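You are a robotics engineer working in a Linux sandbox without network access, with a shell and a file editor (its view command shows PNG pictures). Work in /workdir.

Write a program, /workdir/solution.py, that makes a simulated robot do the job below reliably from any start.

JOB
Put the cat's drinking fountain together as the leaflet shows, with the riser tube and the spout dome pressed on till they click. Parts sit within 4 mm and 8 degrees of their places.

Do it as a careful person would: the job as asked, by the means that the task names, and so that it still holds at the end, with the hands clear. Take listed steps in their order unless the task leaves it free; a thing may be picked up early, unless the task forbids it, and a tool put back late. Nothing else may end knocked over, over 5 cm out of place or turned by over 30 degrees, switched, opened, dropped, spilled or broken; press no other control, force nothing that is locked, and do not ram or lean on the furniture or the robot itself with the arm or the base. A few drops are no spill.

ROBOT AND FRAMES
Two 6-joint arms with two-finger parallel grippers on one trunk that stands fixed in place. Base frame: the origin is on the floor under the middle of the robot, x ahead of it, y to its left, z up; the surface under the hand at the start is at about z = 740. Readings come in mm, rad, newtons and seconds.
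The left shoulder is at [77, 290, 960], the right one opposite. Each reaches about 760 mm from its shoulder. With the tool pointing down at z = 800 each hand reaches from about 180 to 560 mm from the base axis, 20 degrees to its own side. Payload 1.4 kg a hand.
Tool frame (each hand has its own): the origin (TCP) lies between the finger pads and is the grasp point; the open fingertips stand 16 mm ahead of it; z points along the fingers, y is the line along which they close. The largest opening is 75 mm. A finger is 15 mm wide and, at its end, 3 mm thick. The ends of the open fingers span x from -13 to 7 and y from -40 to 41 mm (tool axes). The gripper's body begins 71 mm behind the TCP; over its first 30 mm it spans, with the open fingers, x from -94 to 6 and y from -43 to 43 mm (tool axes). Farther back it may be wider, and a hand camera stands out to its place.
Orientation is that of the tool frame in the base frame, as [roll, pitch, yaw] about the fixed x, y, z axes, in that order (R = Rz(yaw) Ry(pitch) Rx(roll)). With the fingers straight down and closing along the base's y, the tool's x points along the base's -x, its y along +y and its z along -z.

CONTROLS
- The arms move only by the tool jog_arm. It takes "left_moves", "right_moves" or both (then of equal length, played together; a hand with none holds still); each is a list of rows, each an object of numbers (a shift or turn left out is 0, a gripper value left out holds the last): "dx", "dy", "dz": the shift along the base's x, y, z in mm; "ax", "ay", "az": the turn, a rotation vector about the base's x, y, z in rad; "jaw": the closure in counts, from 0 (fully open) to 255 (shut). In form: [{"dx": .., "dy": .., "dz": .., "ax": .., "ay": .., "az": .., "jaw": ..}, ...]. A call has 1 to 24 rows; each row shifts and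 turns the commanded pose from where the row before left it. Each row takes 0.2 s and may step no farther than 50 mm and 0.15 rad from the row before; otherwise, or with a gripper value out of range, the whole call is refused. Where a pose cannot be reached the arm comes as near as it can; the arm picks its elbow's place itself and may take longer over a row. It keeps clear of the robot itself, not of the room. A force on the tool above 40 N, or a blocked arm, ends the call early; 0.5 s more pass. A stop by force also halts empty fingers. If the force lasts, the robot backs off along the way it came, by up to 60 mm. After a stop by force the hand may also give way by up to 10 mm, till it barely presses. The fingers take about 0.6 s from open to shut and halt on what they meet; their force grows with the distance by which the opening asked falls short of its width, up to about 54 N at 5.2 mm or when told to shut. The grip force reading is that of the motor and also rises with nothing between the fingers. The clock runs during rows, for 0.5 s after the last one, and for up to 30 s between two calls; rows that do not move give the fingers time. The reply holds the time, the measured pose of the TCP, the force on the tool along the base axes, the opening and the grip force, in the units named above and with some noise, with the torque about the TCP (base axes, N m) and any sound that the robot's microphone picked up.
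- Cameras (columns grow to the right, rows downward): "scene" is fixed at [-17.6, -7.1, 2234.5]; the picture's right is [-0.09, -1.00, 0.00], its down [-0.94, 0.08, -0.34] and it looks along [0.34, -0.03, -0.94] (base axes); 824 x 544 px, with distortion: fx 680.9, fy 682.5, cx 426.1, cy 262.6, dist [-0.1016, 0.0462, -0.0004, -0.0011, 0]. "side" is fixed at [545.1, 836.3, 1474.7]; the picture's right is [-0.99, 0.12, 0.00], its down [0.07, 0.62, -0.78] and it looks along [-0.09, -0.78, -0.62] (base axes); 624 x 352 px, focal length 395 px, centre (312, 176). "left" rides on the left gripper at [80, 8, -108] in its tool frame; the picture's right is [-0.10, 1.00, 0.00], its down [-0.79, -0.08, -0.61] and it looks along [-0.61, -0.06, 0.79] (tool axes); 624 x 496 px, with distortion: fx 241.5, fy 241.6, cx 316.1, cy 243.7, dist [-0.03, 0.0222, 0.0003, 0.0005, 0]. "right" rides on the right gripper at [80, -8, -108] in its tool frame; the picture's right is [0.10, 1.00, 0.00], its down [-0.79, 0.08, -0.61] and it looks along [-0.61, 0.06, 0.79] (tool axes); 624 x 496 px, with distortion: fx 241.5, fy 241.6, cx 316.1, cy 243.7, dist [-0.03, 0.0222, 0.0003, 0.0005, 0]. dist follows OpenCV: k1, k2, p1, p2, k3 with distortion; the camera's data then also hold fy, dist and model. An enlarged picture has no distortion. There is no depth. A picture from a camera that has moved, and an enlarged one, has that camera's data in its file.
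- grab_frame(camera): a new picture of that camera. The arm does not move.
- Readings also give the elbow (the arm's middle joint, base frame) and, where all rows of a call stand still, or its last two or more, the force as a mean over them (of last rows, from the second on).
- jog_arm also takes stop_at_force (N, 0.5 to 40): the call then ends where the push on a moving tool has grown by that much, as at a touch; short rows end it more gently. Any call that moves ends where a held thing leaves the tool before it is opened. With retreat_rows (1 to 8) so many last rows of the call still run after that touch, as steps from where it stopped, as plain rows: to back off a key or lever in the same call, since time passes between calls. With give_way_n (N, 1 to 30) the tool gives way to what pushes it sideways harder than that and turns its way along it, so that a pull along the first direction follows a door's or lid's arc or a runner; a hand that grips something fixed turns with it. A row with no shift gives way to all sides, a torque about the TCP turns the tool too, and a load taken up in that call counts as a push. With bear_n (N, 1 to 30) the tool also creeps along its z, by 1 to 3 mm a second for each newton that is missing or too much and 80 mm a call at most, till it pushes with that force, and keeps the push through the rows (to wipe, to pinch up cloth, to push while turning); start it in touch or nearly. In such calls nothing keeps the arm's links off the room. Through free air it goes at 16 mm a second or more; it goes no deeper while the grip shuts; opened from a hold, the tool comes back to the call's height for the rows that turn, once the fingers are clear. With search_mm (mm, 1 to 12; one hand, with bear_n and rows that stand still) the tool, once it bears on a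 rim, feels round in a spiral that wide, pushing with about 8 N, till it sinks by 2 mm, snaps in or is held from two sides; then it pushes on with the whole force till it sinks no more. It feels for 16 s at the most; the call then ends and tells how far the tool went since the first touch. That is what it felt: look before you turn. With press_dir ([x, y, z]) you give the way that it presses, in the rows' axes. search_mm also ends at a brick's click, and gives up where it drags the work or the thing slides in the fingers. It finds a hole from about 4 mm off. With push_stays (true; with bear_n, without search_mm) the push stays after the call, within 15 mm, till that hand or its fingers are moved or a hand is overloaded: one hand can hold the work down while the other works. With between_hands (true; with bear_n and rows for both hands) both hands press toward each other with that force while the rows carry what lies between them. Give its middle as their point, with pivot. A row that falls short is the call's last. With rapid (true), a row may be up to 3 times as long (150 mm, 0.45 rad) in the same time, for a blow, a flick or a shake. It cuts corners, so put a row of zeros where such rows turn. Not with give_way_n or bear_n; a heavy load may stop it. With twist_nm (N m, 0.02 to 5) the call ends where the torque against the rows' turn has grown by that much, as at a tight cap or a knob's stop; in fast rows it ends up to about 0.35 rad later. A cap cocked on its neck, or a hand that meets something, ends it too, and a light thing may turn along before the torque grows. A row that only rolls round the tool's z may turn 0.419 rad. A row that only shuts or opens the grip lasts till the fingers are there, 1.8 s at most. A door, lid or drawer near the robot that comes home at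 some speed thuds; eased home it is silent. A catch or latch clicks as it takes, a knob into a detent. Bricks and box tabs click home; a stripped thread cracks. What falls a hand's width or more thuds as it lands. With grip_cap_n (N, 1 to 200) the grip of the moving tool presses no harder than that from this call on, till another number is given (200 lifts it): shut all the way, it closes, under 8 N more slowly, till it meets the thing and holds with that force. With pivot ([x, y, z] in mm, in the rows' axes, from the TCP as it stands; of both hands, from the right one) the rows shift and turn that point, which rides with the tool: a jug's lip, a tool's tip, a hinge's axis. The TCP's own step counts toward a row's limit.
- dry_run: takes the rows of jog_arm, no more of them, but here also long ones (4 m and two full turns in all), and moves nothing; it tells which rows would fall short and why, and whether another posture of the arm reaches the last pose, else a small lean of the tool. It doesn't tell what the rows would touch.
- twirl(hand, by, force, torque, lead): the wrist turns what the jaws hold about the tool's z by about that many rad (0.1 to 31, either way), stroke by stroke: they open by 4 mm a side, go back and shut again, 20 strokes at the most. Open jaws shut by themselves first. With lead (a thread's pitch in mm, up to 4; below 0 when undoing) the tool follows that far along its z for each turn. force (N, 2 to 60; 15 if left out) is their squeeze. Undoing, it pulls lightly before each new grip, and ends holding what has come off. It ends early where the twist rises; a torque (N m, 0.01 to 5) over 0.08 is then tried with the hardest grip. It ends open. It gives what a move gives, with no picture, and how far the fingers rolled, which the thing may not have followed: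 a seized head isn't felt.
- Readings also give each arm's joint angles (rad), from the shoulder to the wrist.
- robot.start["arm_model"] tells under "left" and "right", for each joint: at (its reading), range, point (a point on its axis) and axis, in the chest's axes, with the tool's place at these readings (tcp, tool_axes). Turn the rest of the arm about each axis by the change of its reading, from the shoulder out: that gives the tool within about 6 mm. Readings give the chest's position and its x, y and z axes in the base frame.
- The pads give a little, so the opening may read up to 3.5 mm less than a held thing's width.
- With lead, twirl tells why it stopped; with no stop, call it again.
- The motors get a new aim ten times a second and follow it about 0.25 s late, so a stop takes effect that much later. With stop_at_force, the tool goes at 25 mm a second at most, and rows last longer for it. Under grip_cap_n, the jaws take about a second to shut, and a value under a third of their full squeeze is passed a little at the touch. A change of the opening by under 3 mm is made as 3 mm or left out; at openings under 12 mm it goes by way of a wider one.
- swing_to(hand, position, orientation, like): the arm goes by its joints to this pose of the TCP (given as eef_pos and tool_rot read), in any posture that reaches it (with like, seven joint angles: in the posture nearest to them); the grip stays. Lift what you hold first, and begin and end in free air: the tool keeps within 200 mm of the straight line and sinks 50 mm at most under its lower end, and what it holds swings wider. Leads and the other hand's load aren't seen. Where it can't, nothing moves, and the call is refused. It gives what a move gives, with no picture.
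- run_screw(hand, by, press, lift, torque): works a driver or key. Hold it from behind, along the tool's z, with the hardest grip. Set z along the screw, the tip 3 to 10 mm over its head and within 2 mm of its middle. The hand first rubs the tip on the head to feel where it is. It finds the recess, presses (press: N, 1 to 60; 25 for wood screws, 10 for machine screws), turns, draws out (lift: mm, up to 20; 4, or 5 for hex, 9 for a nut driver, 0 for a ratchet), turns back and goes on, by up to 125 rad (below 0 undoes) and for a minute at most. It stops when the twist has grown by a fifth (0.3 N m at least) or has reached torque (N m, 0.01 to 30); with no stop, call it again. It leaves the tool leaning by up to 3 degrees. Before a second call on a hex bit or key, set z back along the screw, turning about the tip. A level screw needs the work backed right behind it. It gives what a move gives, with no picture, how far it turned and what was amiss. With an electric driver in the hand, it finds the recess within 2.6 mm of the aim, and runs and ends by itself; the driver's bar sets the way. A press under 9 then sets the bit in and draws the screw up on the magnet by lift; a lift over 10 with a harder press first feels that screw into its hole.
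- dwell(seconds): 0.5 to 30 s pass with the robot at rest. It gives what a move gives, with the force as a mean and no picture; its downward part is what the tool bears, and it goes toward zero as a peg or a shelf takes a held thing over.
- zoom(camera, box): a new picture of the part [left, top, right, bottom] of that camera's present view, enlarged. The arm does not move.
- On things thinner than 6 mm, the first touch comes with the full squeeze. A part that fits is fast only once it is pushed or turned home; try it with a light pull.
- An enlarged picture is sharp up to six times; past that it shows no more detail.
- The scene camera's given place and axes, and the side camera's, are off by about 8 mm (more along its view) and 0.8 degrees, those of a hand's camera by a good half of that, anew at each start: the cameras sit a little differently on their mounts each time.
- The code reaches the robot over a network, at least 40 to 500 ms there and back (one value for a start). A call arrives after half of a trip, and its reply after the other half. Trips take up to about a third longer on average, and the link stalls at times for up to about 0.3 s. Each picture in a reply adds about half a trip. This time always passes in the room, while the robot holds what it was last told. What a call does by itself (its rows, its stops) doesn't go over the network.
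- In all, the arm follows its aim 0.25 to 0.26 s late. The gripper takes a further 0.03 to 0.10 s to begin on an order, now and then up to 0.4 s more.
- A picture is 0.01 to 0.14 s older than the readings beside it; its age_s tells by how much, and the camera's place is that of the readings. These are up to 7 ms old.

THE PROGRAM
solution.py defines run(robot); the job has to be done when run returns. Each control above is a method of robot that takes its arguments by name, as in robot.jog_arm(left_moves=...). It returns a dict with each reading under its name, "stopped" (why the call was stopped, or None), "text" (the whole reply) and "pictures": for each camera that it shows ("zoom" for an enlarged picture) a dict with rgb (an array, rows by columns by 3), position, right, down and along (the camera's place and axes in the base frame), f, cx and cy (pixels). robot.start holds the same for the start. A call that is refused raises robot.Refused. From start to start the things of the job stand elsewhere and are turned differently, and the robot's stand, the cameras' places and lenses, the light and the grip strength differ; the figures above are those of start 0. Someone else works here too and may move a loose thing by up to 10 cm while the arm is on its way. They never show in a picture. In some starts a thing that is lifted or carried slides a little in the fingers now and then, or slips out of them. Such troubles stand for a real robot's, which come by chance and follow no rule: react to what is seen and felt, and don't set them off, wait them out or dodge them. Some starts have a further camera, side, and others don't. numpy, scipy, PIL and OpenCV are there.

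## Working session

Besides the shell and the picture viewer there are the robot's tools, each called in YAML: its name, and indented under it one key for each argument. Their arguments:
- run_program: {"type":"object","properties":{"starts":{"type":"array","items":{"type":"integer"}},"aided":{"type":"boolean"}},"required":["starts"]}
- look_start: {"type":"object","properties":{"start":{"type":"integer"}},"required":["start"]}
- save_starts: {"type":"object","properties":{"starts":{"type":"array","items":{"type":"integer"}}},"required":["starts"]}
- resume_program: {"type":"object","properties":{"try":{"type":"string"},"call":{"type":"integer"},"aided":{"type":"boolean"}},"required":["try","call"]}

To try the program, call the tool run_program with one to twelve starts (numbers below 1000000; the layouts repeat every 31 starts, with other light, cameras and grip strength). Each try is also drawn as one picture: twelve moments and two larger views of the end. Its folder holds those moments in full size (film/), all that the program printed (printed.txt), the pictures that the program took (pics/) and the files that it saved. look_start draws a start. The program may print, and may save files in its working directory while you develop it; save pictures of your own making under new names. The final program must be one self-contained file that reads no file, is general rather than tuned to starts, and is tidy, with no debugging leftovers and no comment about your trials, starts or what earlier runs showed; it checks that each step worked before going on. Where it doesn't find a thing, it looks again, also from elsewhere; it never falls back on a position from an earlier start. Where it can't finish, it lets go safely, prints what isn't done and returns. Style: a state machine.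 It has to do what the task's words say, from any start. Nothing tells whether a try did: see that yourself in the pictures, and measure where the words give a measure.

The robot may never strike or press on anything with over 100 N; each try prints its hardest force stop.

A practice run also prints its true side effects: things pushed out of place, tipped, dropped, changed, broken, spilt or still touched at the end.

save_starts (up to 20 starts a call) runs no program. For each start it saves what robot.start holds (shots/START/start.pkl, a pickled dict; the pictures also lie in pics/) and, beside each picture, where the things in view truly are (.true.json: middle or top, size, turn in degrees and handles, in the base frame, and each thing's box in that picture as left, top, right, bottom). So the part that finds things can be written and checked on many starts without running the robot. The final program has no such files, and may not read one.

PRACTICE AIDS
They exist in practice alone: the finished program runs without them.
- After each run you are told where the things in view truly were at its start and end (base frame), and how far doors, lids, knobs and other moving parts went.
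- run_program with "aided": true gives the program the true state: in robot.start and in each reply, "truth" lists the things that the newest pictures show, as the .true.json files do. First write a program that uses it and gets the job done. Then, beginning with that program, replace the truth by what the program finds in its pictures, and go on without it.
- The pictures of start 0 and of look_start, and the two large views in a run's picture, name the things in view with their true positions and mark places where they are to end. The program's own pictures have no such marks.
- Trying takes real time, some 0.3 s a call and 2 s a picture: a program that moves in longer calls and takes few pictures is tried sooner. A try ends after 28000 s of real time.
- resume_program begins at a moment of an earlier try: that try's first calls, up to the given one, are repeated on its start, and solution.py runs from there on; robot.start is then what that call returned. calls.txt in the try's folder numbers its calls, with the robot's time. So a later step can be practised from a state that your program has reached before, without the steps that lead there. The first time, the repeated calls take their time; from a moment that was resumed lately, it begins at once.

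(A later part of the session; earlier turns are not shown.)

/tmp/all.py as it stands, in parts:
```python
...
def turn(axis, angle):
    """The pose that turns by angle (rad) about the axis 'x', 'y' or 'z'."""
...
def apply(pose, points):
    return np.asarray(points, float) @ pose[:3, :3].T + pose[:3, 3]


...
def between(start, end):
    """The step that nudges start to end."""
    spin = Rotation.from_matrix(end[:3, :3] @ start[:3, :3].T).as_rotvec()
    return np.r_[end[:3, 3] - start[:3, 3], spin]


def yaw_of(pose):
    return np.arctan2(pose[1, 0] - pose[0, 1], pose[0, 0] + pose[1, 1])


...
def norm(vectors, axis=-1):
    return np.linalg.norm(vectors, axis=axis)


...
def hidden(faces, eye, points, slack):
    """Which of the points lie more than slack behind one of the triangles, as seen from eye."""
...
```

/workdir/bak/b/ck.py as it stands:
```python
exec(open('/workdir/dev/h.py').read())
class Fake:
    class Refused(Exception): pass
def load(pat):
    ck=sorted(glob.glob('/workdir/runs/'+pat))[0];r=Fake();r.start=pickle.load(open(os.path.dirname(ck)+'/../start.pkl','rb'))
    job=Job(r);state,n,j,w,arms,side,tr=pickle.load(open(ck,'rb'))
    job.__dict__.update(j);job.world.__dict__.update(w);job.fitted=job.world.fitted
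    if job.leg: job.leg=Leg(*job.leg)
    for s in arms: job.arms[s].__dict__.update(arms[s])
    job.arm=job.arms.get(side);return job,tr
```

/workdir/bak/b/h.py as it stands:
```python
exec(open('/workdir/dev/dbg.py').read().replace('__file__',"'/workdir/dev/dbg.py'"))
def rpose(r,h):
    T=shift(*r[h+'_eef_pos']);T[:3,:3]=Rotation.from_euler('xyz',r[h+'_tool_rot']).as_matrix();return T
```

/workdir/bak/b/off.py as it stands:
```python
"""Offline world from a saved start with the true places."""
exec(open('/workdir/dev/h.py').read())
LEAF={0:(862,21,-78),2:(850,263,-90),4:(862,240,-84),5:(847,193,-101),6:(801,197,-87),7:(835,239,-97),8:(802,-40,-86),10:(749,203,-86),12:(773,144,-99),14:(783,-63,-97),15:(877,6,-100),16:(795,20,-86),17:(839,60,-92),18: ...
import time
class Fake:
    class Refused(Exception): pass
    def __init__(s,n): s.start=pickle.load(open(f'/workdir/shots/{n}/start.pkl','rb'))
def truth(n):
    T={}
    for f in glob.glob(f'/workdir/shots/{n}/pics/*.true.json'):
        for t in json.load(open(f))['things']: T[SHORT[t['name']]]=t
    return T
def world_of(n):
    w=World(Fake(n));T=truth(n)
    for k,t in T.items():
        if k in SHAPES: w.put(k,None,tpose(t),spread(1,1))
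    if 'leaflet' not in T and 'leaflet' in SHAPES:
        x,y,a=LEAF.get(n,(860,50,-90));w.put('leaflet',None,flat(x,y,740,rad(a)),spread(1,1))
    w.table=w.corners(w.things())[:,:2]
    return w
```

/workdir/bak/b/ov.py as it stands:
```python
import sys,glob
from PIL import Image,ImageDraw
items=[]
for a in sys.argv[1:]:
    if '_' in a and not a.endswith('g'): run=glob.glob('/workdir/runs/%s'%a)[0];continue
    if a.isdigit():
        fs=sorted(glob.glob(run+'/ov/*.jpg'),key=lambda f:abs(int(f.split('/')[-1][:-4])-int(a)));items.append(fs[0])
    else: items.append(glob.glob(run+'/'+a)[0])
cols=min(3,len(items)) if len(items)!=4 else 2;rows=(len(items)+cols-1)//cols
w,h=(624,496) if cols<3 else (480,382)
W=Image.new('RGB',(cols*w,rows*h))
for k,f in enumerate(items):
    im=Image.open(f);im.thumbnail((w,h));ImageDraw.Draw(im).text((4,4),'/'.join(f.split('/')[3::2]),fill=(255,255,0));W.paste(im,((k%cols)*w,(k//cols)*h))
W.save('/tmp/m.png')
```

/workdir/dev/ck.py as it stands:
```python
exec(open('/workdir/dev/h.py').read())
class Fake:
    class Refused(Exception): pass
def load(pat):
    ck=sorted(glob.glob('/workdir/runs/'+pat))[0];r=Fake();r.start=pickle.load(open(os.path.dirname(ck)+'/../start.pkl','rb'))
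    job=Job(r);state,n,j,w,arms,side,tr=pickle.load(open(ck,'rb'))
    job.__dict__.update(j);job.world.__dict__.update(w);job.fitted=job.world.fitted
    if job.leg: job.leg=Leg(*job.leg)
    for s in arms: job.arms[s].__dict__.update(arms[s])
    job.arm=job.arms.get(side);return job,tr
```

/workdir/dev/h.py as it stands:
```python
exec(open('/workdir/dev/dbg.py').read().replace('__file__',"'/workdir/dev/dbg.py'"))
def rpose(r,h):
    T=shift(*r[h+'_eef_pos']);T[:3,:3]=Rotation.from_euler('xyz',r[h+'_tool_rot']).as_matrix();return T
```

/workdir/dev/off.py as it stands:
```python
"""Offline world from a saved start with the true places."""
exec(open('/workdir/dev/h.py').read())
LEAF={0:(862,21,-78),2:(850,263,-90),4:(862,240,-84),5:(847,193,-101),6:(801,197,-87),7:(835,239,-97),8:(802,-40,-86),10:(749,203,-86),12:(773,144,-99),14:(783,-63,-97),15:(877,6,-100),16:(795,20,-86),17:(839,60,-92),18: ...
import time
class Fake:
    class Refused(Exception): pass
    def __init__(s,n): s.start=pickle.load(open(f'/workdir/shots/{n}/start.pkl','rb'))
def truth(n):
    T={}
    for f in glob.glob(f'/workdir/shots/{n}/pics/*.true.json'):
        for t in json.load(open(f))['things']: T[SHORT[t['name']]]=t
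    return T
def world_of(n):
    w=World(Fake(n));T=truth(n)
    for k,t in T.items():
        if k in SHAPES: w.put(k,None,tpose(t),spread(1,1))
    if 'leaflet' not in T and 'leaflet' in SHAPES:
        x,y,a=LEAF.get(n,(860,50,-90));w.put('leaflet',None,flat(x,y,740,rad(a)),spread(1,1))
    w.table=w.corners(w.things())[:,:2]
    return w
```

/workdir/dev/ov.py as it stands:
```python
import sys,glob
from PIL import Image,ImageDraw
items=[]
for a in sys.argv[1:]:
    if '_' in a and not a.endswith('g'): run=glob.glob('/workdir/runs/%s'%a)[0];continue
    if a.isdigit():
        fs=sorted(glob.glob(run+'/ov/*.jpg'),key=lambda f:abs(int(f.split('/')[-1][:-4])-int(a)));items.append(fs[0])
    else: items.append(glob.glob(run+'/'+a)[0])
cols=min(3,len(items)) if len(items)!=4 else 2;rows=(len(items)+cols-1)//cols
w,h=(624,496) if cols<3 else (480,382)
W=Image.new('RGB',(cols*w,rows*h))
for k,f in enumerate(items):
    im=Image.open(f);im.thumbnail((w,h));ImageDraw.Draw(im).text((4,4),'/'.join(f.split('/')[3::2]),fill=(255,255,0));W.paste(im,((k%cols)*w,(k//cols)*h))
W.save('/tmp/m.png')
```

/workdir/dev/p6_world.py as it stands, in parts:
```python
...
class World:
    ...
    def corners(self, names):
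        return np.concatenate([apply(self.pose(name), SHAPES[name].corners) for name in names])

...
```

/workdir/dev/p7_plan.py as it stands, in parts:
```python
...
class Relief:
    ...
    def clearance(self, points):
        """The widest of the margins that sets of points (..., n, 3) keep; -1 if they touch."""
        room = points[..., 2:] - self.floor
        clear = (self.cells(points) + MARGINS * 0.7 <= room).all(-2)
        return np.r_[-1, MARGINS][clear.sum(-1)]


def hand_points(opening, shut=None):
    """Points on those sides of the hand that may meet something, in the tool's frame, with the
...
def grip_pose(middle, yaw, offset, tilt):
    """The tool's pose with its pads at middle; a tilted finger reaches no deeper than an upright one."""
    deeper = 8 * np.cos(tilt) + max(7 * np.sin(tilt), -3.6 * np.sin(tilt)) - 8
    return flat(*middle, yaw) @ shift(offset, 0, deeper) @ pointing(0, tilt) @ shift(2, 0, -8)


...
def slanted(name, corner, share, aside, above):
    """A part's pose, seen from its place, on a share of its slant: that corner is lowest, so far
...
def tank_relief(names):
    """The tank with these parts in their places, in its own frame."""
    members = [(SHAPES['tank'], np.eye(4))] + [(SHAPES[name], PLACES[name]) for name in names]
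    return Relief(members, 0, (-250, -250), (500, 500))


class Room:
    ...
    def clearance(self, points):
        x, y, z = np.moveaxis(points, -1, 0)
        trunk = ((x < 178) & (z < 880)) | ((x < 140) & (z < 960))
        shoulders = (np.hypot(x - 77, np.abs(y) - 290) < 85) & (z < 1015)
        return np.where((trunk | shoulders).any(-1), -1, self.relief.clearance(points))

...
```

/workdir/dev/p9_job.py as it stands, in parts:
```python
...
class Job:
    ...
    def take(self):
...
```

```bash
cd /workdir; cat > /tmp/t6.py <<'E'
exec(open('/workdir/dev/off.py').read())
w=world_of(4);name='foam';relief=tank_relief(['pump'])
pts=np.concatenate([hand_points(24)])
for z in (20,23):
 for off in (0,-3,-6):
  row=[]
  for tilt in range(15,43,3):
    g=grip_pose((0,0,z),rad(270),off,rad(tilt));T=PLACES[name]@g
    if T[1,0]<0: g=turn('z',np.pi)@g;T=PLACES[name]@g
    eye=(T@w.local['left camera'])[:3,3];hid=hidden(SHAPES['tank'].faces,eye,apply(PLACES[name],SHAPES[name].points[::5]),8).mean()
    c=[relief.clearance(apply(T,pts))]
    for s in(9,12,16):
        ENTRIES[name]=ENTRIES[name]._replace(slant=s)
        c.append(relief.clearance(apply(PLACES[name]@slanted(name,RING[0],1,-1,-4)@g,pts)))
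    row.append('%d:%s h%.1f'%(tilt,'/'.join(map(str,c)),hid))
  print(z,off,' | '.join(row))
E
OMP_NUM_THREADS=1 python /tmp/t6.py; python dev/ov.py 028_start14 150 160 166 172 028_start9 141 150; grep -n "PASS foam" runs/028_start14/log.txt runs/028_start9/log.txt | head -3;  grep "see .* foam" runs/028_start14/log.txt | sed -n '18,40p' | cut -c1-150
```

```text
20 0 15:3/3/0/-1 h0.3 | 18:2/1/2/-1 h0.7 | 21:1/3/2/-1 h1.0 | 24:1/8/3/1 h1.0 | 27:0/8/8/3 h1.0 | 30:0/8/8/5 h1.0 | 33:-1/5/8/8 h1.0 | 36:-1/5/8/8 h1.0 | 39:-1/5/8/8 h1.0 | 42:-1/5/5/8 h1.0
20 -3 15:1/1/1/-1 h0.3 | 18:0/-1/2/0 h0.8 | 21:0/3/0/2 h1.0 | 24:-1/8/5/2 h1.0 | 27:-1/8/8/5 h1.0 | 30:-1/8/8/8 h1.0 | 33:-1/5/8/8 h1.0 | 36:-1/5/8/8 h1.0 | 39:-1/5/8/8 h1.0 | 42:-1/5/5/8 h1.0
20 -6 15:-1/-1/0/1 h0.5 | 18:-1/0/-1/1 h0.8 | 21:-1/5/1/2 h1.0 | 24:-1/5/5/1 h1.0 | 27:-1/5/5/5 h1.0 | 30:-1/5/5/8 h1.0 | 33:-1/3/5/8 h1.0 | 36:-1/3/5/8 h1.0 | 39:-1/3/5/8 h1.0 | 42:-1/3/5/5 h1.0
23 0 15:5/3/-1/-1 h0.2 | 18:3/3/1/-1 h0.5 | 21:3/5/3/-1 h1.0 | 24:3/8/5/1 h1.0 | 27:2/8/8/3 h1.0 | 30:1/8/8/5 h1.0 | 33:0/8/12/8 h1.0 | 36:-1/8/12/8 h1.0 | 39:-1/8/8/12 h1.0 | 42:-1/8/8/12 h1.0
23 -3 15:2/1/2/-1 h0.3 | 18:1/3/3/-1 h0.7 | 21:1/8/3/1 h1.0 | 24:1/8/8/3 h1.0 | 27:0/8/8/5 h1.0 | 30:0/8/8/8 h1.0 | 33:0/8/8/8 h1.0 | 36:-1/8/8/12 h1.0 | 39:-1/5/8/8 h1.0 | 42:-1/5/8/8 h1.0
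23 -6 15:-1/-1/2/0 h0.3 | 18:-1/3/0/2 h0.8 | 21:-1/5/5/3 h1.0 | 24:-1/5/8/5 h1.0 | 27:-1/5/8/8 h1.0 | 30:-1/5/8/8 h1.0 | 33:-1/5/5/8 h1.0 | 36:-1/5/5/8 h1.0 | 39:-1/3/5/8 h1.0 | 42:-1/3/5/8 h1.0
runs/028_start14/log.txt:276:  PASS foam 34 True height 21.8 -> 22.5 [ 3.8  0.7 22.3 -0.1 -0.4 -0.0] ([766.0, 798.0], 2)
runs/028_start14/log.txt:285:  PASS foam 8.2 False height 6.9 -> 7.2 [ 5.0 -1.6  6.8  0.1 -1.0 -0.1] ([753.0, 784.0], 2)
runs/028_start14/log.txt:293:  PASS foam 8.2 False height 5.7 -> 7.2 [ 2.6 -1.7  7.1  0.3 -0.3 -0.2] ([753.0, 784.0], 3)
  #123 see left foam m=0.63 sh=0.72 d=[-0.8 -0.8  1.8 -2.9  2.8 -0.7] sd=[1.3 1.3 1.1 1.5 1.5 1.5] 0.4s
  #126 see left foam m=0.74 sh=0.72 d=[ 0.4  0.4 -0.3  0.2 -0.2 -0.0] sd=[1.1 1.0 1.1 1.3 1.3 1.4] 0.0s
  #129 see left foam m=0.72 sh=0.70 d=[ 0.0  0.0 -0.1  0.2  0.1  0.4] sd=[5.0 5.0 5.0 8.0 8.0 8.1] 0.1s
  #132 see left foam m=0.55 sh=0.71 d=[-0.2  0.3 -1.7 -0.4  0.9 -0.1] sd=[1.1 1.1 1.1 1.3 1.4 1.5] 0.2s
  #138 see left foam m=0.66 sh=1.00 d=[-0.1 -0.2 -0.2 -0.1  0.1  0.2] sd=[1.6 1.6 0.5 0.2 0.2 2.4] 0.5s
  #141 see left foam m=0.62 sh=1.00 d=[ 0.0  0.3  0.1  0.0 -0.0  0.1] sd=[0.4 0.5 0.4 0.2 0.2 0.7] 0.0s
  #143 see left foam m=0.61 sh=1.00 d=[ 0.3  0.7  0.3  0.1  0.0 -0.2] sd=[0.8 0.9 0.6 0.2 0.2 0.6] 0.1s
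  #146 see left foam m=0.48 sh=1.00 d=[-0.8  0.6  0.1  0.1  0.1 -0.1] sd=[0.8 0.9 0.7 0.2 0.2 0.4] 0.2s
  #149 see left foam m=0.46 sh=0.86 d=[-8.0 -6.7  0.7 -0.2  1.8 -9.7] sd=[1.2 1.2 1.2 1.5 1.5 1.5] 1.1s
  #151 see left foam m=0.64 sh=0.85 d=[-0.2  0.6 -0.2  1.1  0.9  0.3] sd=[1.1 1.1 1.0 1.3 1.3 1.6] 0.1s
  #153 see left foam m=0.77 sh=0.65 d=[-0.0 -0.0 -0.1  0.0  0.3 -0.2] sd=[0.7 0.5 0.4 0.8 0.9 1.2] 0.0s
  #155 see left foam m=0.76 sh=0.63 d=[-0.1  0.0 -0.1  0.1  0.2 -0.2] sd=[0.7 0.5 0.4 0.7 0.8 1.1] 0.1s
  #159 see left foam m=0.83 sh=0.36 d=[-4.5 -3.7 -1.2  0.4 -4.3  3.2] sd=[0.6 0.6 0.4 0.8 0.8 1.1] 0.2s
  #172 see left foam m=0.65 sh=0.66 d=[ 4.0  2.3 -0.3 -1.7  2.8 -1.4] sd=[2.7 2.2 1.9 3.6 3.9 4.1] 0.3s
  #187 see left foam m=0.63 sh=0.54 d=[-0.4 -0.2 -0.7 -1.4  2.6 -0.8] sd=[1.7 1.6 1.3 3.3 3.2 3.9] 0.7s
  #201 see left foam m=0.58 sh=0.85 d=[ 0.9  0.8  2.1  2.7 -2.6  0.2] sd=[5.3 5.3 5.1 8.6 8.6 9.0] 0.2s
  #203 see left foam m=0.70 sh=0.86 d=[ 0.1  0.5 -0.0  0.0  1.1 -1.0] sd=[1.1 1.1 1.0 1.3 1.4 1.4] 0.1s
  #205 see left foam m=0.76 sh=0.85 d=[-0.0 -0.0 -0.1  0.2  0.3 -0.2] sd=[0.7 0.6 0.4 0.8 0.9 1.3] 0.1s
  #207 see left foam m=0.76 sh=0.64 d=[-0.0  0.0 -0.0  0.1  0.1  0.1] sd=[0.6 0.5 0.4 0.7 0.8 1.0] 0.0s
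  #211 see left foam m=0.71 sh=0.37 d=[ -0.5  -0.8  -1.3 -11.3  11.5  -0.8] sd=[0.6 0.5 0.4 0.7 0.8 1.0] 0.2s
  #237 see left foam m=0.78 sh=0.45 d=[-5.2  1.9  0.0  1.2 -0.7 -1.0] sd=[6.2 4.3 1.7 3.6 3.6 6.4] 0.2s
  #240 see right foam m=0.68 sh=0.48 d=[-0.1  0.0 -0.1  1.1 -2.4 -0.2] sd=[1.5 1.0 0.9 1.7 2.8 1.6] 0.5s
  #242 see right foam m=0.61 sh=0.39 d=[ 0.8  0.7  2.9  0.7 -0.4 -0.2] sd=[1.6 1.4 1.4 1.4 2.4 1.2] 0.2s
```

View /tmp/m.png

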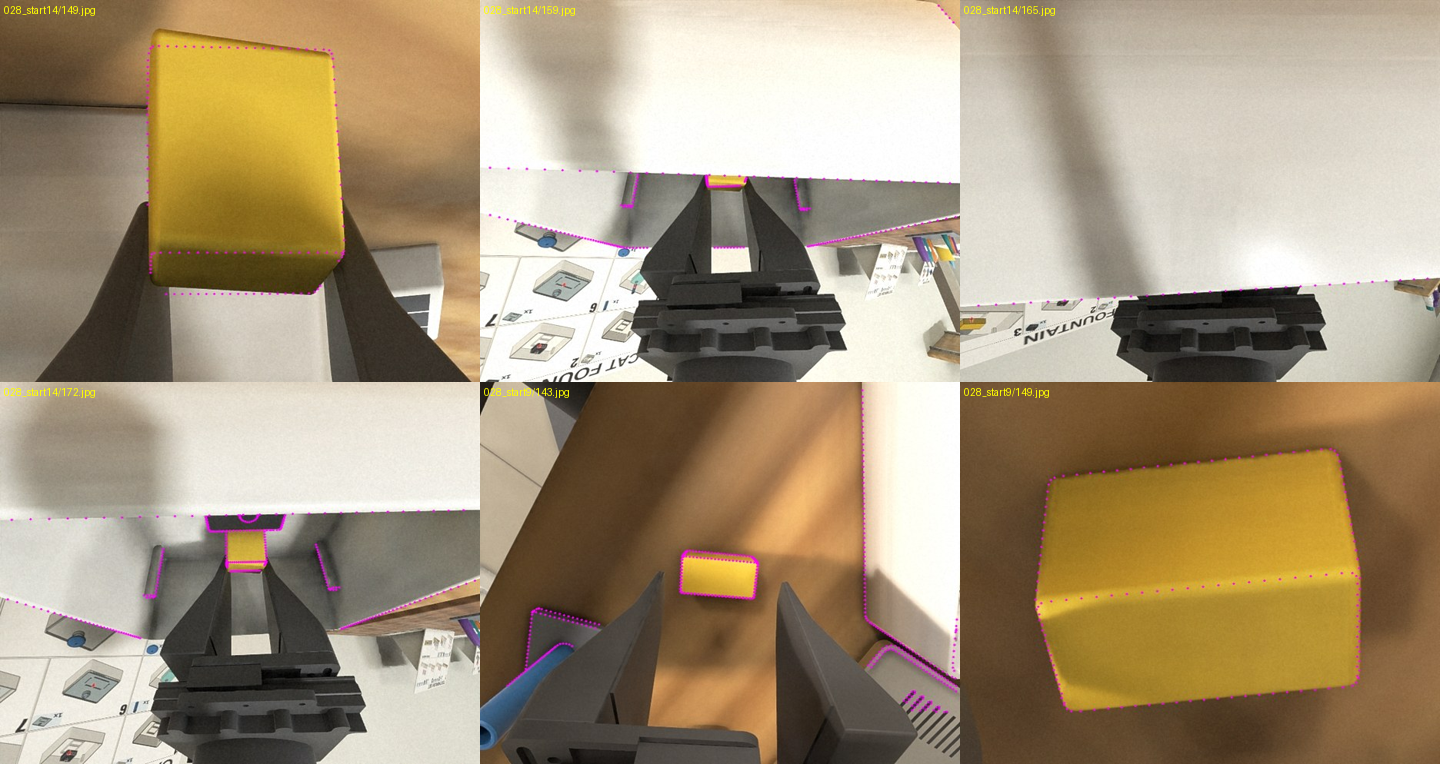

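```bash
cd /workdir; cat > /tmp/t7.py <<'E'
exec(open('/workdir/dev/ck.py').read())
import collections
R=collections.defaultdict(list)
for f in sorted(glob.glob('/workdir/runs/02[78]_*/ck/*_carry.pkl')):
    n=int(os.path.basename(f)[:4]);d=os.path.dirname(f)
    prev=sorted(glob.glob(d+'/*.pkl'));prev=[p for p in prev if int(os.path.basename(p)[:4])<n][-1]
    if 'take' not in prev: continue
    state,n,j,w,arms,side,tr=pickle.load(open(f,'rb'));leg=Leg(*j['leg']);name=j['name']
    tw=deg(yaw_of(leg.take@inv(leg.grip)));off=between(inv(leg.grip),w['local'][name])
    c=SHAPES[name].corners.mean(0);dd=apply(w['local'][name],c)-apply(inv(leg.grip),c)
    R[name].append((abs(round(tw)),round(leg.width),round(deg(np.arccos(-leg.grip[2,2]))),round(float(norm(dd)),1),round(float(deg(norm(off[3:]))))))
for k,v in R.items(): print(k,' '.join('t%d/w%d/%d:%.0fmm,%d°'%x for x in sorted(v)) if k in('foam','pump','filter','cover') else np.percentile([x[3:] for x in v],(50,90,100),0).T.tolist())
E
OMP_NUM_THREADS=1 python /tmp/t7.py
```

```text
tank [[1.0, 1.6800000000000004, 3.3], [0.0, 0.0, 1.0]]
pump t0/w36/0:1mm,1° t0/w36/0:2mm,1° t0/w36/0:2mm,0° t0/w44/0:0mm,0° t0/w44/0:1mm,1° t0/w44/0:1mm,0° t0/w44/0:1mm,0° t0/w44/0:1mm,1° t0/w44/0:1mm,1° t0/w44/0:1mm,0° t0/w44/0:1mm,0° t0/w44/0:3mm,1° t0/w44/0:3mm,1° t0/w44/24:0mm,1° t0/w44/24:1mm,1° t0/w44/24:1mm,1° t0/w44/24:1mm,1° t0/w44/24:1mm,0° t0/w44/24:1mm,1° t0/w44/24:2mm,0° t0/w44/24:2mm,0° t0/w44/24:3mm,3° t0/w44/24:3mm,0° t0/w44/48:1mm,1° t9/w44/0:0mm,0° t9/w44/0:2mm,4° t9/w44/0:2mm,5° t9/w44/0:2mm,3° t9/w44/0:2mm,2° t9/w44/24:3mm,3° t9/w44/36:5mm,3° t18/w44/0:3mm,7° t18/w44/0:5mm,7° t18/w44/24:7mm,3°
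foam t0/w22/0:3mm,1° t0/w22/36:2mm,1° t0/w44/0:0mm,1° t0/w44/0:2mm,1° t0/w44/12:0mm,1° t0/w44/12:0mm,2° t0/w44/12:0mm,3° t0/w44/12:1mm,2° t0/w44/12:1mm,2° t0/w44/12:1mm,5° t0/w44/12:1mm,1° t0/w44/12:1mm,0° t0/w44/12:1mm,1° t0/w44/12:1mm,1° t0/w44/12:1mm,3° t0/w44/12:1mm,2° t0/w44/12:1mm,1° t0/w44/12:1mm,2° t0/w44/12:1mm,4° t0/w44/12:2mm,0° t0/w44/12:2mm,0° t0/w44/12:2mm,2° t0/w44/12:2mm,1° t0/w44/12:2mm,1° t0/w44/12:2mm,3° t0/w44/12:2mm,6° t0/w44/12:2mm,2° t0/w44/12:2mm,2° t0/w44/12:2mm,7° t0/w44/12:2mm,0° t0/w44/12:3mm,1° t0/w44/12:3mm,2° t0/w44/12:3mm,1° t0/w44/12:10mm,6° t0/w44/15:2mm,1° t0/w44/24:12mm,4° t0/w44/36:1mm,2° t0/w44/36:2mm,2° t0/w44/36:2mm,2° t0/w44/36:2mm,1° t0/w44/36:5mm,1° t0/w44/36:6mm,3° t0/w44/36:9mm,6° t0/w44/36:12mm,10° t9/w44/12:3mm,0° t18/w44/12:4mm,1°
cover t0/w58/12:0mm,0° t0/w58/12:1mm,0° t0/w58/12:1mm,0° t0/w58/12:1mm,0° t0/w58/12:1mm,0° t0/w58/12:1mm,0° t0/w58/12:1mm,0° t0/w58/12:1mm,0° t0/w58/12:1mm,0° t0/w58/12:1mm,0° t0/w58/12:1mm,0° t0/w58/12:1mm,1° t0/w58/12:2mm,0° t0/w58/12:2mm,1° t0/w58/12:2mm,0° t0/w58/12:2mm,0° t0/w58/12:3mm,0° t0/w58/12:3mm,0° t0/w58/36:1mm,0° t0/w58/36:1mm,0° t7/w58/0:2mm,3° t7/w58/12:2mm,6° t7/w58/15:2mm,2° t7/w58/36:1mm,4° t7/w58/48:2mm,1° t7/w58/48:3mm,3°
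riser [[1.5, 2.919999999999999, 4.5], [1.0, 1.0, 3.0]]
deck [[1.05, 2.2, 4.5], [0.0, 1.0, 1.0]]
filter t0/w46/12:0mm,0° t0/w46/12:1mm,1° t0/w46/12:1mm,0° t0/w46/12:1mm,0° t0/w46/12:1mm,0° t0/w46/12:1mm,0° t0/w46/12:1mm,0° t0/w46/12:1mm,0° t0/w46/15:2mm,1° t0/w46/24:0mm,0° t0/w46/24:0mm,0° t0/w46/24:0mm,0° t0/w46/24:1mm,1° t0/w46/36:1mm,1° t0/w46/36:1mm,0° t18/w46/0:5mm,7°
plate [[1.4, 2.91, 3.8], [0.0, 1.0, 4.0]]
dome [[1.2, 2.0, 2.6], [1.0, 1.5, 2.0]]
```

```bash
cd /workdir; cat >> /tmp/t7.py <<'E'
print()
for f in sorted(glob.glob('/workdir/runs/02[578]_*/ck/*_carry.pkl')):
    n=int(os.path.basename(f)[:4]);d=os.path.dirname(f)
    prev=sorted(glob.glob(d+'/*.pkl'));prev=[p for p in prev if int(os.path.basename(p)[:4])<n][-1]
    if 'take' not in prev: continue
    state,n,j,w,arms,side,tr=pickle.load(open(f,'rb'));leg=Leg(*j['leg']);name=j['name']
    if name!='foam' or leg.width<40: continue
    c=SHAPES[name].corners.mean(0);dd=apply(w['local'][name],c)-apply(inv(leg.grip),c)
    k=np.argmin([np.abs(g[0]-leg.grip).sum() if 0 else min(np.abs(g[0]-leg.grip).sum(),np.abs(turn('z',np.pi)@g[0]-leg.grip).sum()) for g in GRIPS['foam']])
    R['f',(0,-4)[k//6],TILTS[k%6]].append('%.0f/%.0f'%(dd[0],dd[2]))
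for k in sorted(x for x in R if x[0]=='f' and len(x)==3 and not isinstance(x,str)): print(k,' '.join(R[k]))
E
OMP_NUM_THREADS=1 python /tmp/t7.py | tail -9
```

```text
dome [[1.2, 2.0, 2.6], [1.0, 1.5, 2.0]]

('f', -4, 12) 0/0 -1/1 -1/2 5/-2 0/-2 -2/2 -1/1 3/10 0/0 -3/-3 -1/-2 0/2 -0/0 -0/-0
('f', 0, -15) 1/-1
('f', 0, 0) -0/-0 2/-0
('f', 0, 12) 3/-0 0/-1 0/-1 -7/1 2/1 -1/1 -0/-1 -2/0 -2/-1 0/3 -0/-0 0/1 1/-2 -1/-0 -3/-0 -4/2 -0/-3 -0/-1 -0/-1 0/-2 10/2 -1/1 0/-2 -0/0 0/1 1/-1 -1/-2 -3/-0 -1/1 2/1 -1/-0 0/-1 -0/1 1/1
('f', 0, 24) -6/11
('f', 0, 36) -1/5 -2/-1 4/-2 -1/0 1/2 4/4 11/-6 5/7 1/-1
('f', 0, 48) -1/-1 3/-2
```

```bash
cd /workdir; awk '/^== .* carry cover/{f=1} /^== .* accept cover/{f=0} f' runs/028_start11/log.txt | grep -v "KNOW\|see .* \(pump\|foam\)" | cut -c1-170 | sed -n '1,48p;75,110p'
```

```text
== #140 t=260 real=520 carry cover true c=[462.0, 175.0, 791.0] yaw=1.0 tilt=0 z=[771.0, 812.0] | est [463.1 183.1 772.6] yaw 1.9 lean 0.3
  #142 see left tank m=0.73 sh=0.59 d=[-2.3 -1.9  4.2 -0.6 -0.1  0.1] sd=[1.9 1.8 1.4 0.2 0.2 0.7] 0.3s
  #142 see left cover m=0.70 sh=0.84 d=[-0.1  4.7 -0.3  8.4  0.2  0.1] sd=[1.0 1.0 1.0 1.3 1.3 1.3] 0.2s
== #142 t=265 real=531 line_up cover 
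  #143 move l [  0.9   0.2 -55.1  -8.9  -0.4   0.3] -> [-0.0 -1.1  2.9 -0.3  0.0  0.2] F [ 0.6 -1.6 -0.5] calls 1 
  #144 see left tank m=0.76 sh=0.66 d=[-0.1 -3.5  3.2 -0.6 -0.1 -0.1] sd=[1.7 1.7 1.3 0.2 0.2 0.6] 0.2s
  #144 see left cover m=0.77 sh=0.59 d=[ 0.1  0.0  0.0 -0.0 -0.0 -0.0] sd=[0.4 0.4 0.3 0.4 0.5 0.4] 0.1s
  #145 move l [ 0.0 -2.4  2.7 -0.4  0.1  0.1] -> [ 0.6 -1.9  2.7 -0.3 -0.1 -0.1] F [-0.5 -0.7 -0.5] calls 1 
  #146 see left tank m=0.78 sh=0.65 d=[-0.2  0.2 -0.1 -0.1  0.1  0.1] sd=[1.1 1.1 0.4 0.1 0.1 0.6] 0.1s
  #146 see left cover m=0.77 sh=0.59 d=[ 0.1  0.0  0.0 -0.0 -0.0  0.0] sd=[0.3 0.4 0.3 0.4 0.5 0.4] 0.0s
  #147 trace l  F [0.9 0.2 0.2] calls 1 
  #148 see left tank m=0.80 sh=0.62 d=[-0.1 -0.3 -0.1 -0.1  0.1 -0.0] sd=[1.3 1.2 0.8 0.1 0.1 0.6] 0.0s
  #148 see left cover m=0.72 sh=0.37 d=[ 0.0 -0.0  0.0  0.0 -0.0 -0.1] sd=[0.3 0.4 0.3 0.4 0.4 0.4] 0.0s
  PASS cover 34 True height 22.4 -> 23.1 [ 0.5 -0.6 22.9 -0.1 -0.1 -0.0] ([767.0, 808.0], 0)
== #148 t=273 real=548 fit cover 
  slants [([1, -1], 1), ([-1, -1], 1)]
  #149 move l [ 5.4 -4.6 -3.3  3.1  4.1  0.0] -> [-0.0 -0.7  1.7  0.1  0.1 -0.1] F [-1.8  2.6  0.2] calls 1 
  #150 see left tank m=0.74 sh=0.59 d=[ 0.0 -1.8  1.2 -0.2 -0.0 -0.0] sd=[1.6 1.5 1.1 0.2 0.2 0.7] 0.2s
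  #150 see left cover m=0.66 sh=0.38 d=[-0.0  0.0 -0.0 -0.0  0.0 -0.0] sd=[0.3 0.4 0.3 0.4 0.5 0.4] 0.0s
  #151 move l [ 0.2 -1.5 -0.7  0.1  0.1 -0.1] -> [-0.3 -0.9 -0.0 -0.3 -0.2 -0.1] F [ 0.5 -0.5 -1. ] calls 1 
  #152 trace l  F [0.4 0.7 6.9] calls 1 
  #153 see left tank m=0.78 sh=0.57 d=[-0.0 -1.2  0.3 -0.1 -0.0 -0.2] sd=[1.6 1.5 1.2 0.2 0.2 0.7] 0.2s
  #153 see left cover m=0.59 sh=0.23 d=[ 0.0 -0.0 -0.0  0.0 -0.0  0.0] sd=[0.3 0.5 0.3 0.4 0.5 0.4] 0.1s
  PASS cover 8.2 False height 8.3 -> 9.2 [ 1.0 -0.8  8.7 -0.6  0.3  0.2] ([753.0, 793.0], 0)
  #154 move l [-1.1  0.5  9.7  0.6 -0.3 -0.2] -> [ 1.0 -2.3  3.3 -0.8 -0.7 -0.2] F [ 1.3 -1.  -1.2] calls 1 
  #155 move l [-4.7 -7.4  4.8  2.2 -4.7 -0.2] -> [-0.8  1.0  1.8  0.1  0.2 -0.1] F [ 1.9 -1.8 -1. ] calls 1 
  #156 see left tank m=0.83 sh=0.60 d=[ 0.2 -0.9  2.3 -0.3 -0.1  0.2] sd=[1.5 1.4 1.1 0.2 0.2 0.7] 0.6s
  #156 see left cover m=0.72 sh=0.38 d=[0.0 0.0 0.0 0.1 0.1 0.0] sd=[0.8 0.8 0.8 2.1 2.1 2.1] 0.3s
  #157 move l [-0.5  0.4  0.8 -0.3  0.0  0.2] -> [-0.6  1.1  0.7 -0.1  0.0  0.1] F [ 1.8 -1.7 -0.1] calls 1 
  #158 trace l  F [-0.7  0.8  6. ] calls 1 
  #159 see left tank m=0.81 sh=0.57 d=[-0.2 -0.3 -0.8  0.0  0.1 -0.1] sd=[1.4 1.4 1.0 0.2 0.2 0.6] 0.2s
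  #159 see left cover m=0.58 sh=0.23 d=[-0.0 -0.0  0.0 -0.0 -0.1 -0.0] sd=[0.5 0.7 0.4 0.5 0.8 0.6] 0.1s
  PASS cover 8.2 False height 7.8 -> 9.7 [ 0.5 -1.2  9.1 -0.7 -0.2  0.2] ([753.0, 794.0], 1)
  #160 move l [-0.3  0.8  9.3  0.7  0.2 -0.2] -> [ 1.1 -2.1  2.6 -0.5 -0.3  0.1] F [ 1.2 -1.4 -1.6] calls 1 
  #161 move l [ 7.0 -7.3  4.0  2.5  3.7  0.1] -> [ 0.8 -0.3  0.8 -0.1 -0.3  0.0] F [-2.5  2.7  0.5] calls 1 
  #162 see left tank m=0.73 sh=0.60 d=[ 0.5 -1.1  1.2 -0.2 -0.0 -0.1] sd=[1.7 1.6 1.2 0.2 0.2 0.7] 0.1s
  #162 see left cover m=0.70 sh=0.39 d=[-0.0  0.0  0.0  0.0  0.0 -0.0] sd=[0.8 1.0 0.8 2.1 2.1 2.1] 0.0s
  #163 move l [ 1.3 -0.8 -1.4 -0.1 -0.4 -0.1] -> [-0.1  0.3 -0.3 -0.0 -0.1 -0.1] F [-1.4  0.8  0.4] calls 1 
  #164 trace l  F [0.1 0.8 9.4] calls 1 
  #165 see left tank m=0.78 sh=0.57 d=[-0.5 -0.8  0.2 -0.1  0.0 -0.0] sd=[1.6 1.5 1.2 0.2 0.2 0.7] 0.1s
  #165 see left cover m=0.58 sh=0.24 d=[ 0.0 -0.0 -0.0  0.0 -0.0 -0.0] sd=[0.5 0.8 0.4 0.5 0.8 0.5] 0.0s
  PASS cover 8.2 False height 8.3 -> 9.4 [ 1.5 -2.0  9.0 -0.4 -0.2  0.2] ([753.0, 794.0], 0)
  #166 move l [-1.3  1.8  9.3  0.4  0.2 -0.2] -> [ 1.8 -2.4  6.4 -0.7 -0.6  0.1] F [ 0.   0.3 -1. ] calls 1 
  #167 move l [-3.9 -7.4  7.9  2.3 -4.6  0.1] -> [-0.9 -1.7  1.9 -0.5  0.3 -0.0] F [ 1.3 -1.4 -0.8] calls 1 
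  #168 see left tank m=0.78 sh=0.62 d=[ 0.7 -0.3  2.4 -0.3 -0.2  0.1] sd=[1.5 1.4 1.1 0.2 0.2 0.7] 0.2s
  #168 see left cover m=0.69 sh=0.36 d=[ 0.1  0.1 -0.0 -0.1 -0.1 -0.0] sd=[0.8 1.0 0.8 2.1 2.1 2.1] 0.1s
  #169 move l [ 0.1 -2.0  0.9 -0.5  0.2  0.1] -> [-0.8  1.4  0.1  0.1  0.2 -0.1] F [-1.7  2.2 -0.1] calls 1 
  #170 move l [-0.8  1.4  0.1  0.1  0.2 -0.1] -> [ 0.7 -1.2  2.8 -0.2 -0.0 -0.1] F [-0.1  0.8  0.2] calls 1 
  #189 move l [-0.6  2.1  9.2  0.8  0.2 -0.4] -> [ 0.9 -1.2  3.1 -0.4 -0.4 -0.0] F [-0.3 -0.5 -1.9] calls 1 
!! setback does not go in
== #189 t=334 real=661 recover cover true c=[343.0, -117.0, 777.0] yaw=-1.0 tilt=1 z=[757.0, 798.0] | est [ 345.3 -115.2  759.5] yaw -0.2 lean 0.8
  #191 move l [  0.0   0.0 115.6   0.0   0.0   0.0] -> [ 0.8 -0.7  4.4 -0.4 -0.4  0.1] F [ 0.1 -0.3 -0.8] calls 1 
  #192 see left cover m=0.68 sh=0.83 d=[-0.2  0.2  0.0 -0.1  0.0  0.3] sd=[5.1 5.1 5.1 8.3 8.3 8.3] 0.1s
== #192 t=339 real=670 survey cover 
== #192 t=339 real=670 inspect cover 
== #192 t=339 real=670 choose cover true c=[343.0, -117.0, 889.0] yaw=-1.0 tilt=1 z=[868.0, 910.0] | est [ 344.  -114.3  871.3] yaw 0.0 lean 1.2
== #192 t=339 real=670 plan cover 
== #192 t=339 real=671 carry cover true c=[343.0, -117.0, 889.0] yaw=-1.0 tilt=1 z=[868.0, 910.0] | est [ 344.  -114.3  871.3] yaw 0.0 lean 1.2
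== #193 t=344 real=677 set_down cover 
  #194 see left tank m=0.61 sh=0.15 d=[ 1.8  0.3  0.8 -0.1 -0.1  0.1] sd=[1.7 1.2 1.3 0.2 0.2 0.3] 0.1s
  #194 see left cover m=0.80 sh=0.83 d=[ 0.0 -0.1  0.0  0.0 -0.0  0.0] sd=[1.0 1.1 1.0 1.3 1.3 1.3] 0.1s
  #195 move l [ -1.1   0.1 -24.7   0.5  -0.0   0.1] -> [ 0.3  1.8 -0.9 -0.0 -0.1 -0.1] F [-1.  -0.4  0.6] calls 1 
  #196 move l [ 0.3  1.8 -9.9 -0.0 -0.1 -0.1] -> [ 0.9  1.4 -7.3 -0.2 -0.3 -0.0] F [-1.9  0.6  6.2] calls 1 
  #199 move l [ 0.0  0.0 50.0  0.0  0.0  0.0] -> [-1.5  1.2 -0.6  0.0 -0.0  0.0] F [ 0.4  0.5 -1.2] calls 1 
  #200 see left tank m=0.66 sh=0.41 d=[ 1.3 -0.1  0.5 -0.1 -0.0  0.1] sd=[1.5 1.1 1.2 0.2 0.2 0.3] 0.2s
  #200 see left cover m=0.90 sh=1.00 d=[-0.5  0.7 -0.4 -0.0  0.1  0.3] sd=[1.6 1.7 0.5 0.2 0.2 2.0] 0.1s
== #200 t=353 real=691 plan cover 
== #201 t=358 real=695 approach cover 
  #203 see right deck m=0.68 sh=0.25 d=[-1.0  2.3  3.0  0.2 -0.1  0.2] sd=[1.8 1.4 2.2 0.2 0.2 0.2] 0.3s
  #203 see right filter m=0.87 sh=0.91 d=[-0.8 -0.0  0.9  0.0  0.1 -0.1] sd=[0.5 0.6 0.7 0.2 0.2 0.2] 0.0s
  #203 see right cover m=0.85 sh=1.00 d=[1.7 1.9 0.2 0.1 0.0 0.1] sd=[0.9 0.9 0.5 0.2 0.2 0.4] 0.0s
  #204 move r [ -1.8   3.1 -24.8   0.1   0.3   0.2] -> [ 1.5  1.2  1.4  0.2 -0.1  0.1] F [0.3 0.2 0.5] calls 1 
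== #204 t=366 real=704 take cover true c=[372.0, 45.0, 760.0] yaw=15.0 tilt=0 z=[740.0, 780.0] | est [374.7  51.4 740. ] yaw 15.5 lean 0.1
  #205 see right cover m=0.78 sh=1.00 d=[-0.8  0.5  0.1  0.1  0.2 -0.1] sd=[0.8 0.8 0.8 0.2 0.2 0.3] 0.0s
  #206 move r [  1.5   1.0 -27.0   0.2  -0.1  -0.0] -> [ 0.0 -0.6 -0.3  0.3 -0.2 -0.0] F [-0.3 -0.1  0.7] calls 1 
  #207 see right cover m=0.72 sh=1.00 d=[ 0.1  0.7  0.8  0.1 -0.0 -0.0] sd=[0.7 0.8 0.7 0.2 0.2 0.2] 0.1s
  #208 right {} F [0.0, -0.4, 0.1] op 56.9 50.0 | 
  #209 move r [ 0.0  0.0 35.0  0.0  0.0  0.0] -> [ 1.5  1.7  3.1  0.3 -0.3 -0.0] F [ 0.6  0.  -1.8] calls 1 
  #210 see right cover m=0.74 sh=0.84 d=[ 0.1 -0.2 -0.2  0.0  0.1 -0.0] sd=[1.1 1.5 1.1 1.5 1.5 1.5] 0.1s
== #210 t=372 real=719 carry cover true c=[370.0, 43.0, 792.0] yaw=15.0 tilt=0 z=[772.0, 813.0] | est [372.3  50.1 773.3] yaw 15.4 lean 0.6
  #212 see right tank m=0.68 sh=0.63 d=[ 0.3  0.2  0.0  0.0 -0.0 -0.1] sd=[1.7 1.6 0.8 0.2 0.2 0.7] 0.1s
  #212 see right cover m=0.75 sh=0.84 d=[-0.1 -0.0  0.1 -0.0  0.1 -0.0] sd=[1.0 1.0 1.0 1.3 1.3 1.3] 0.2s
== #212 t=378 real=732 line_up cover 
  #213 move r [ -0.5  -0.1 -54.7   0.0  -0.1   0.1] -> [ 0.5  0.6  0.6  0.1 -0.2  0.1] F [ 0.7  0.3 -0.9] calls 1 
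```

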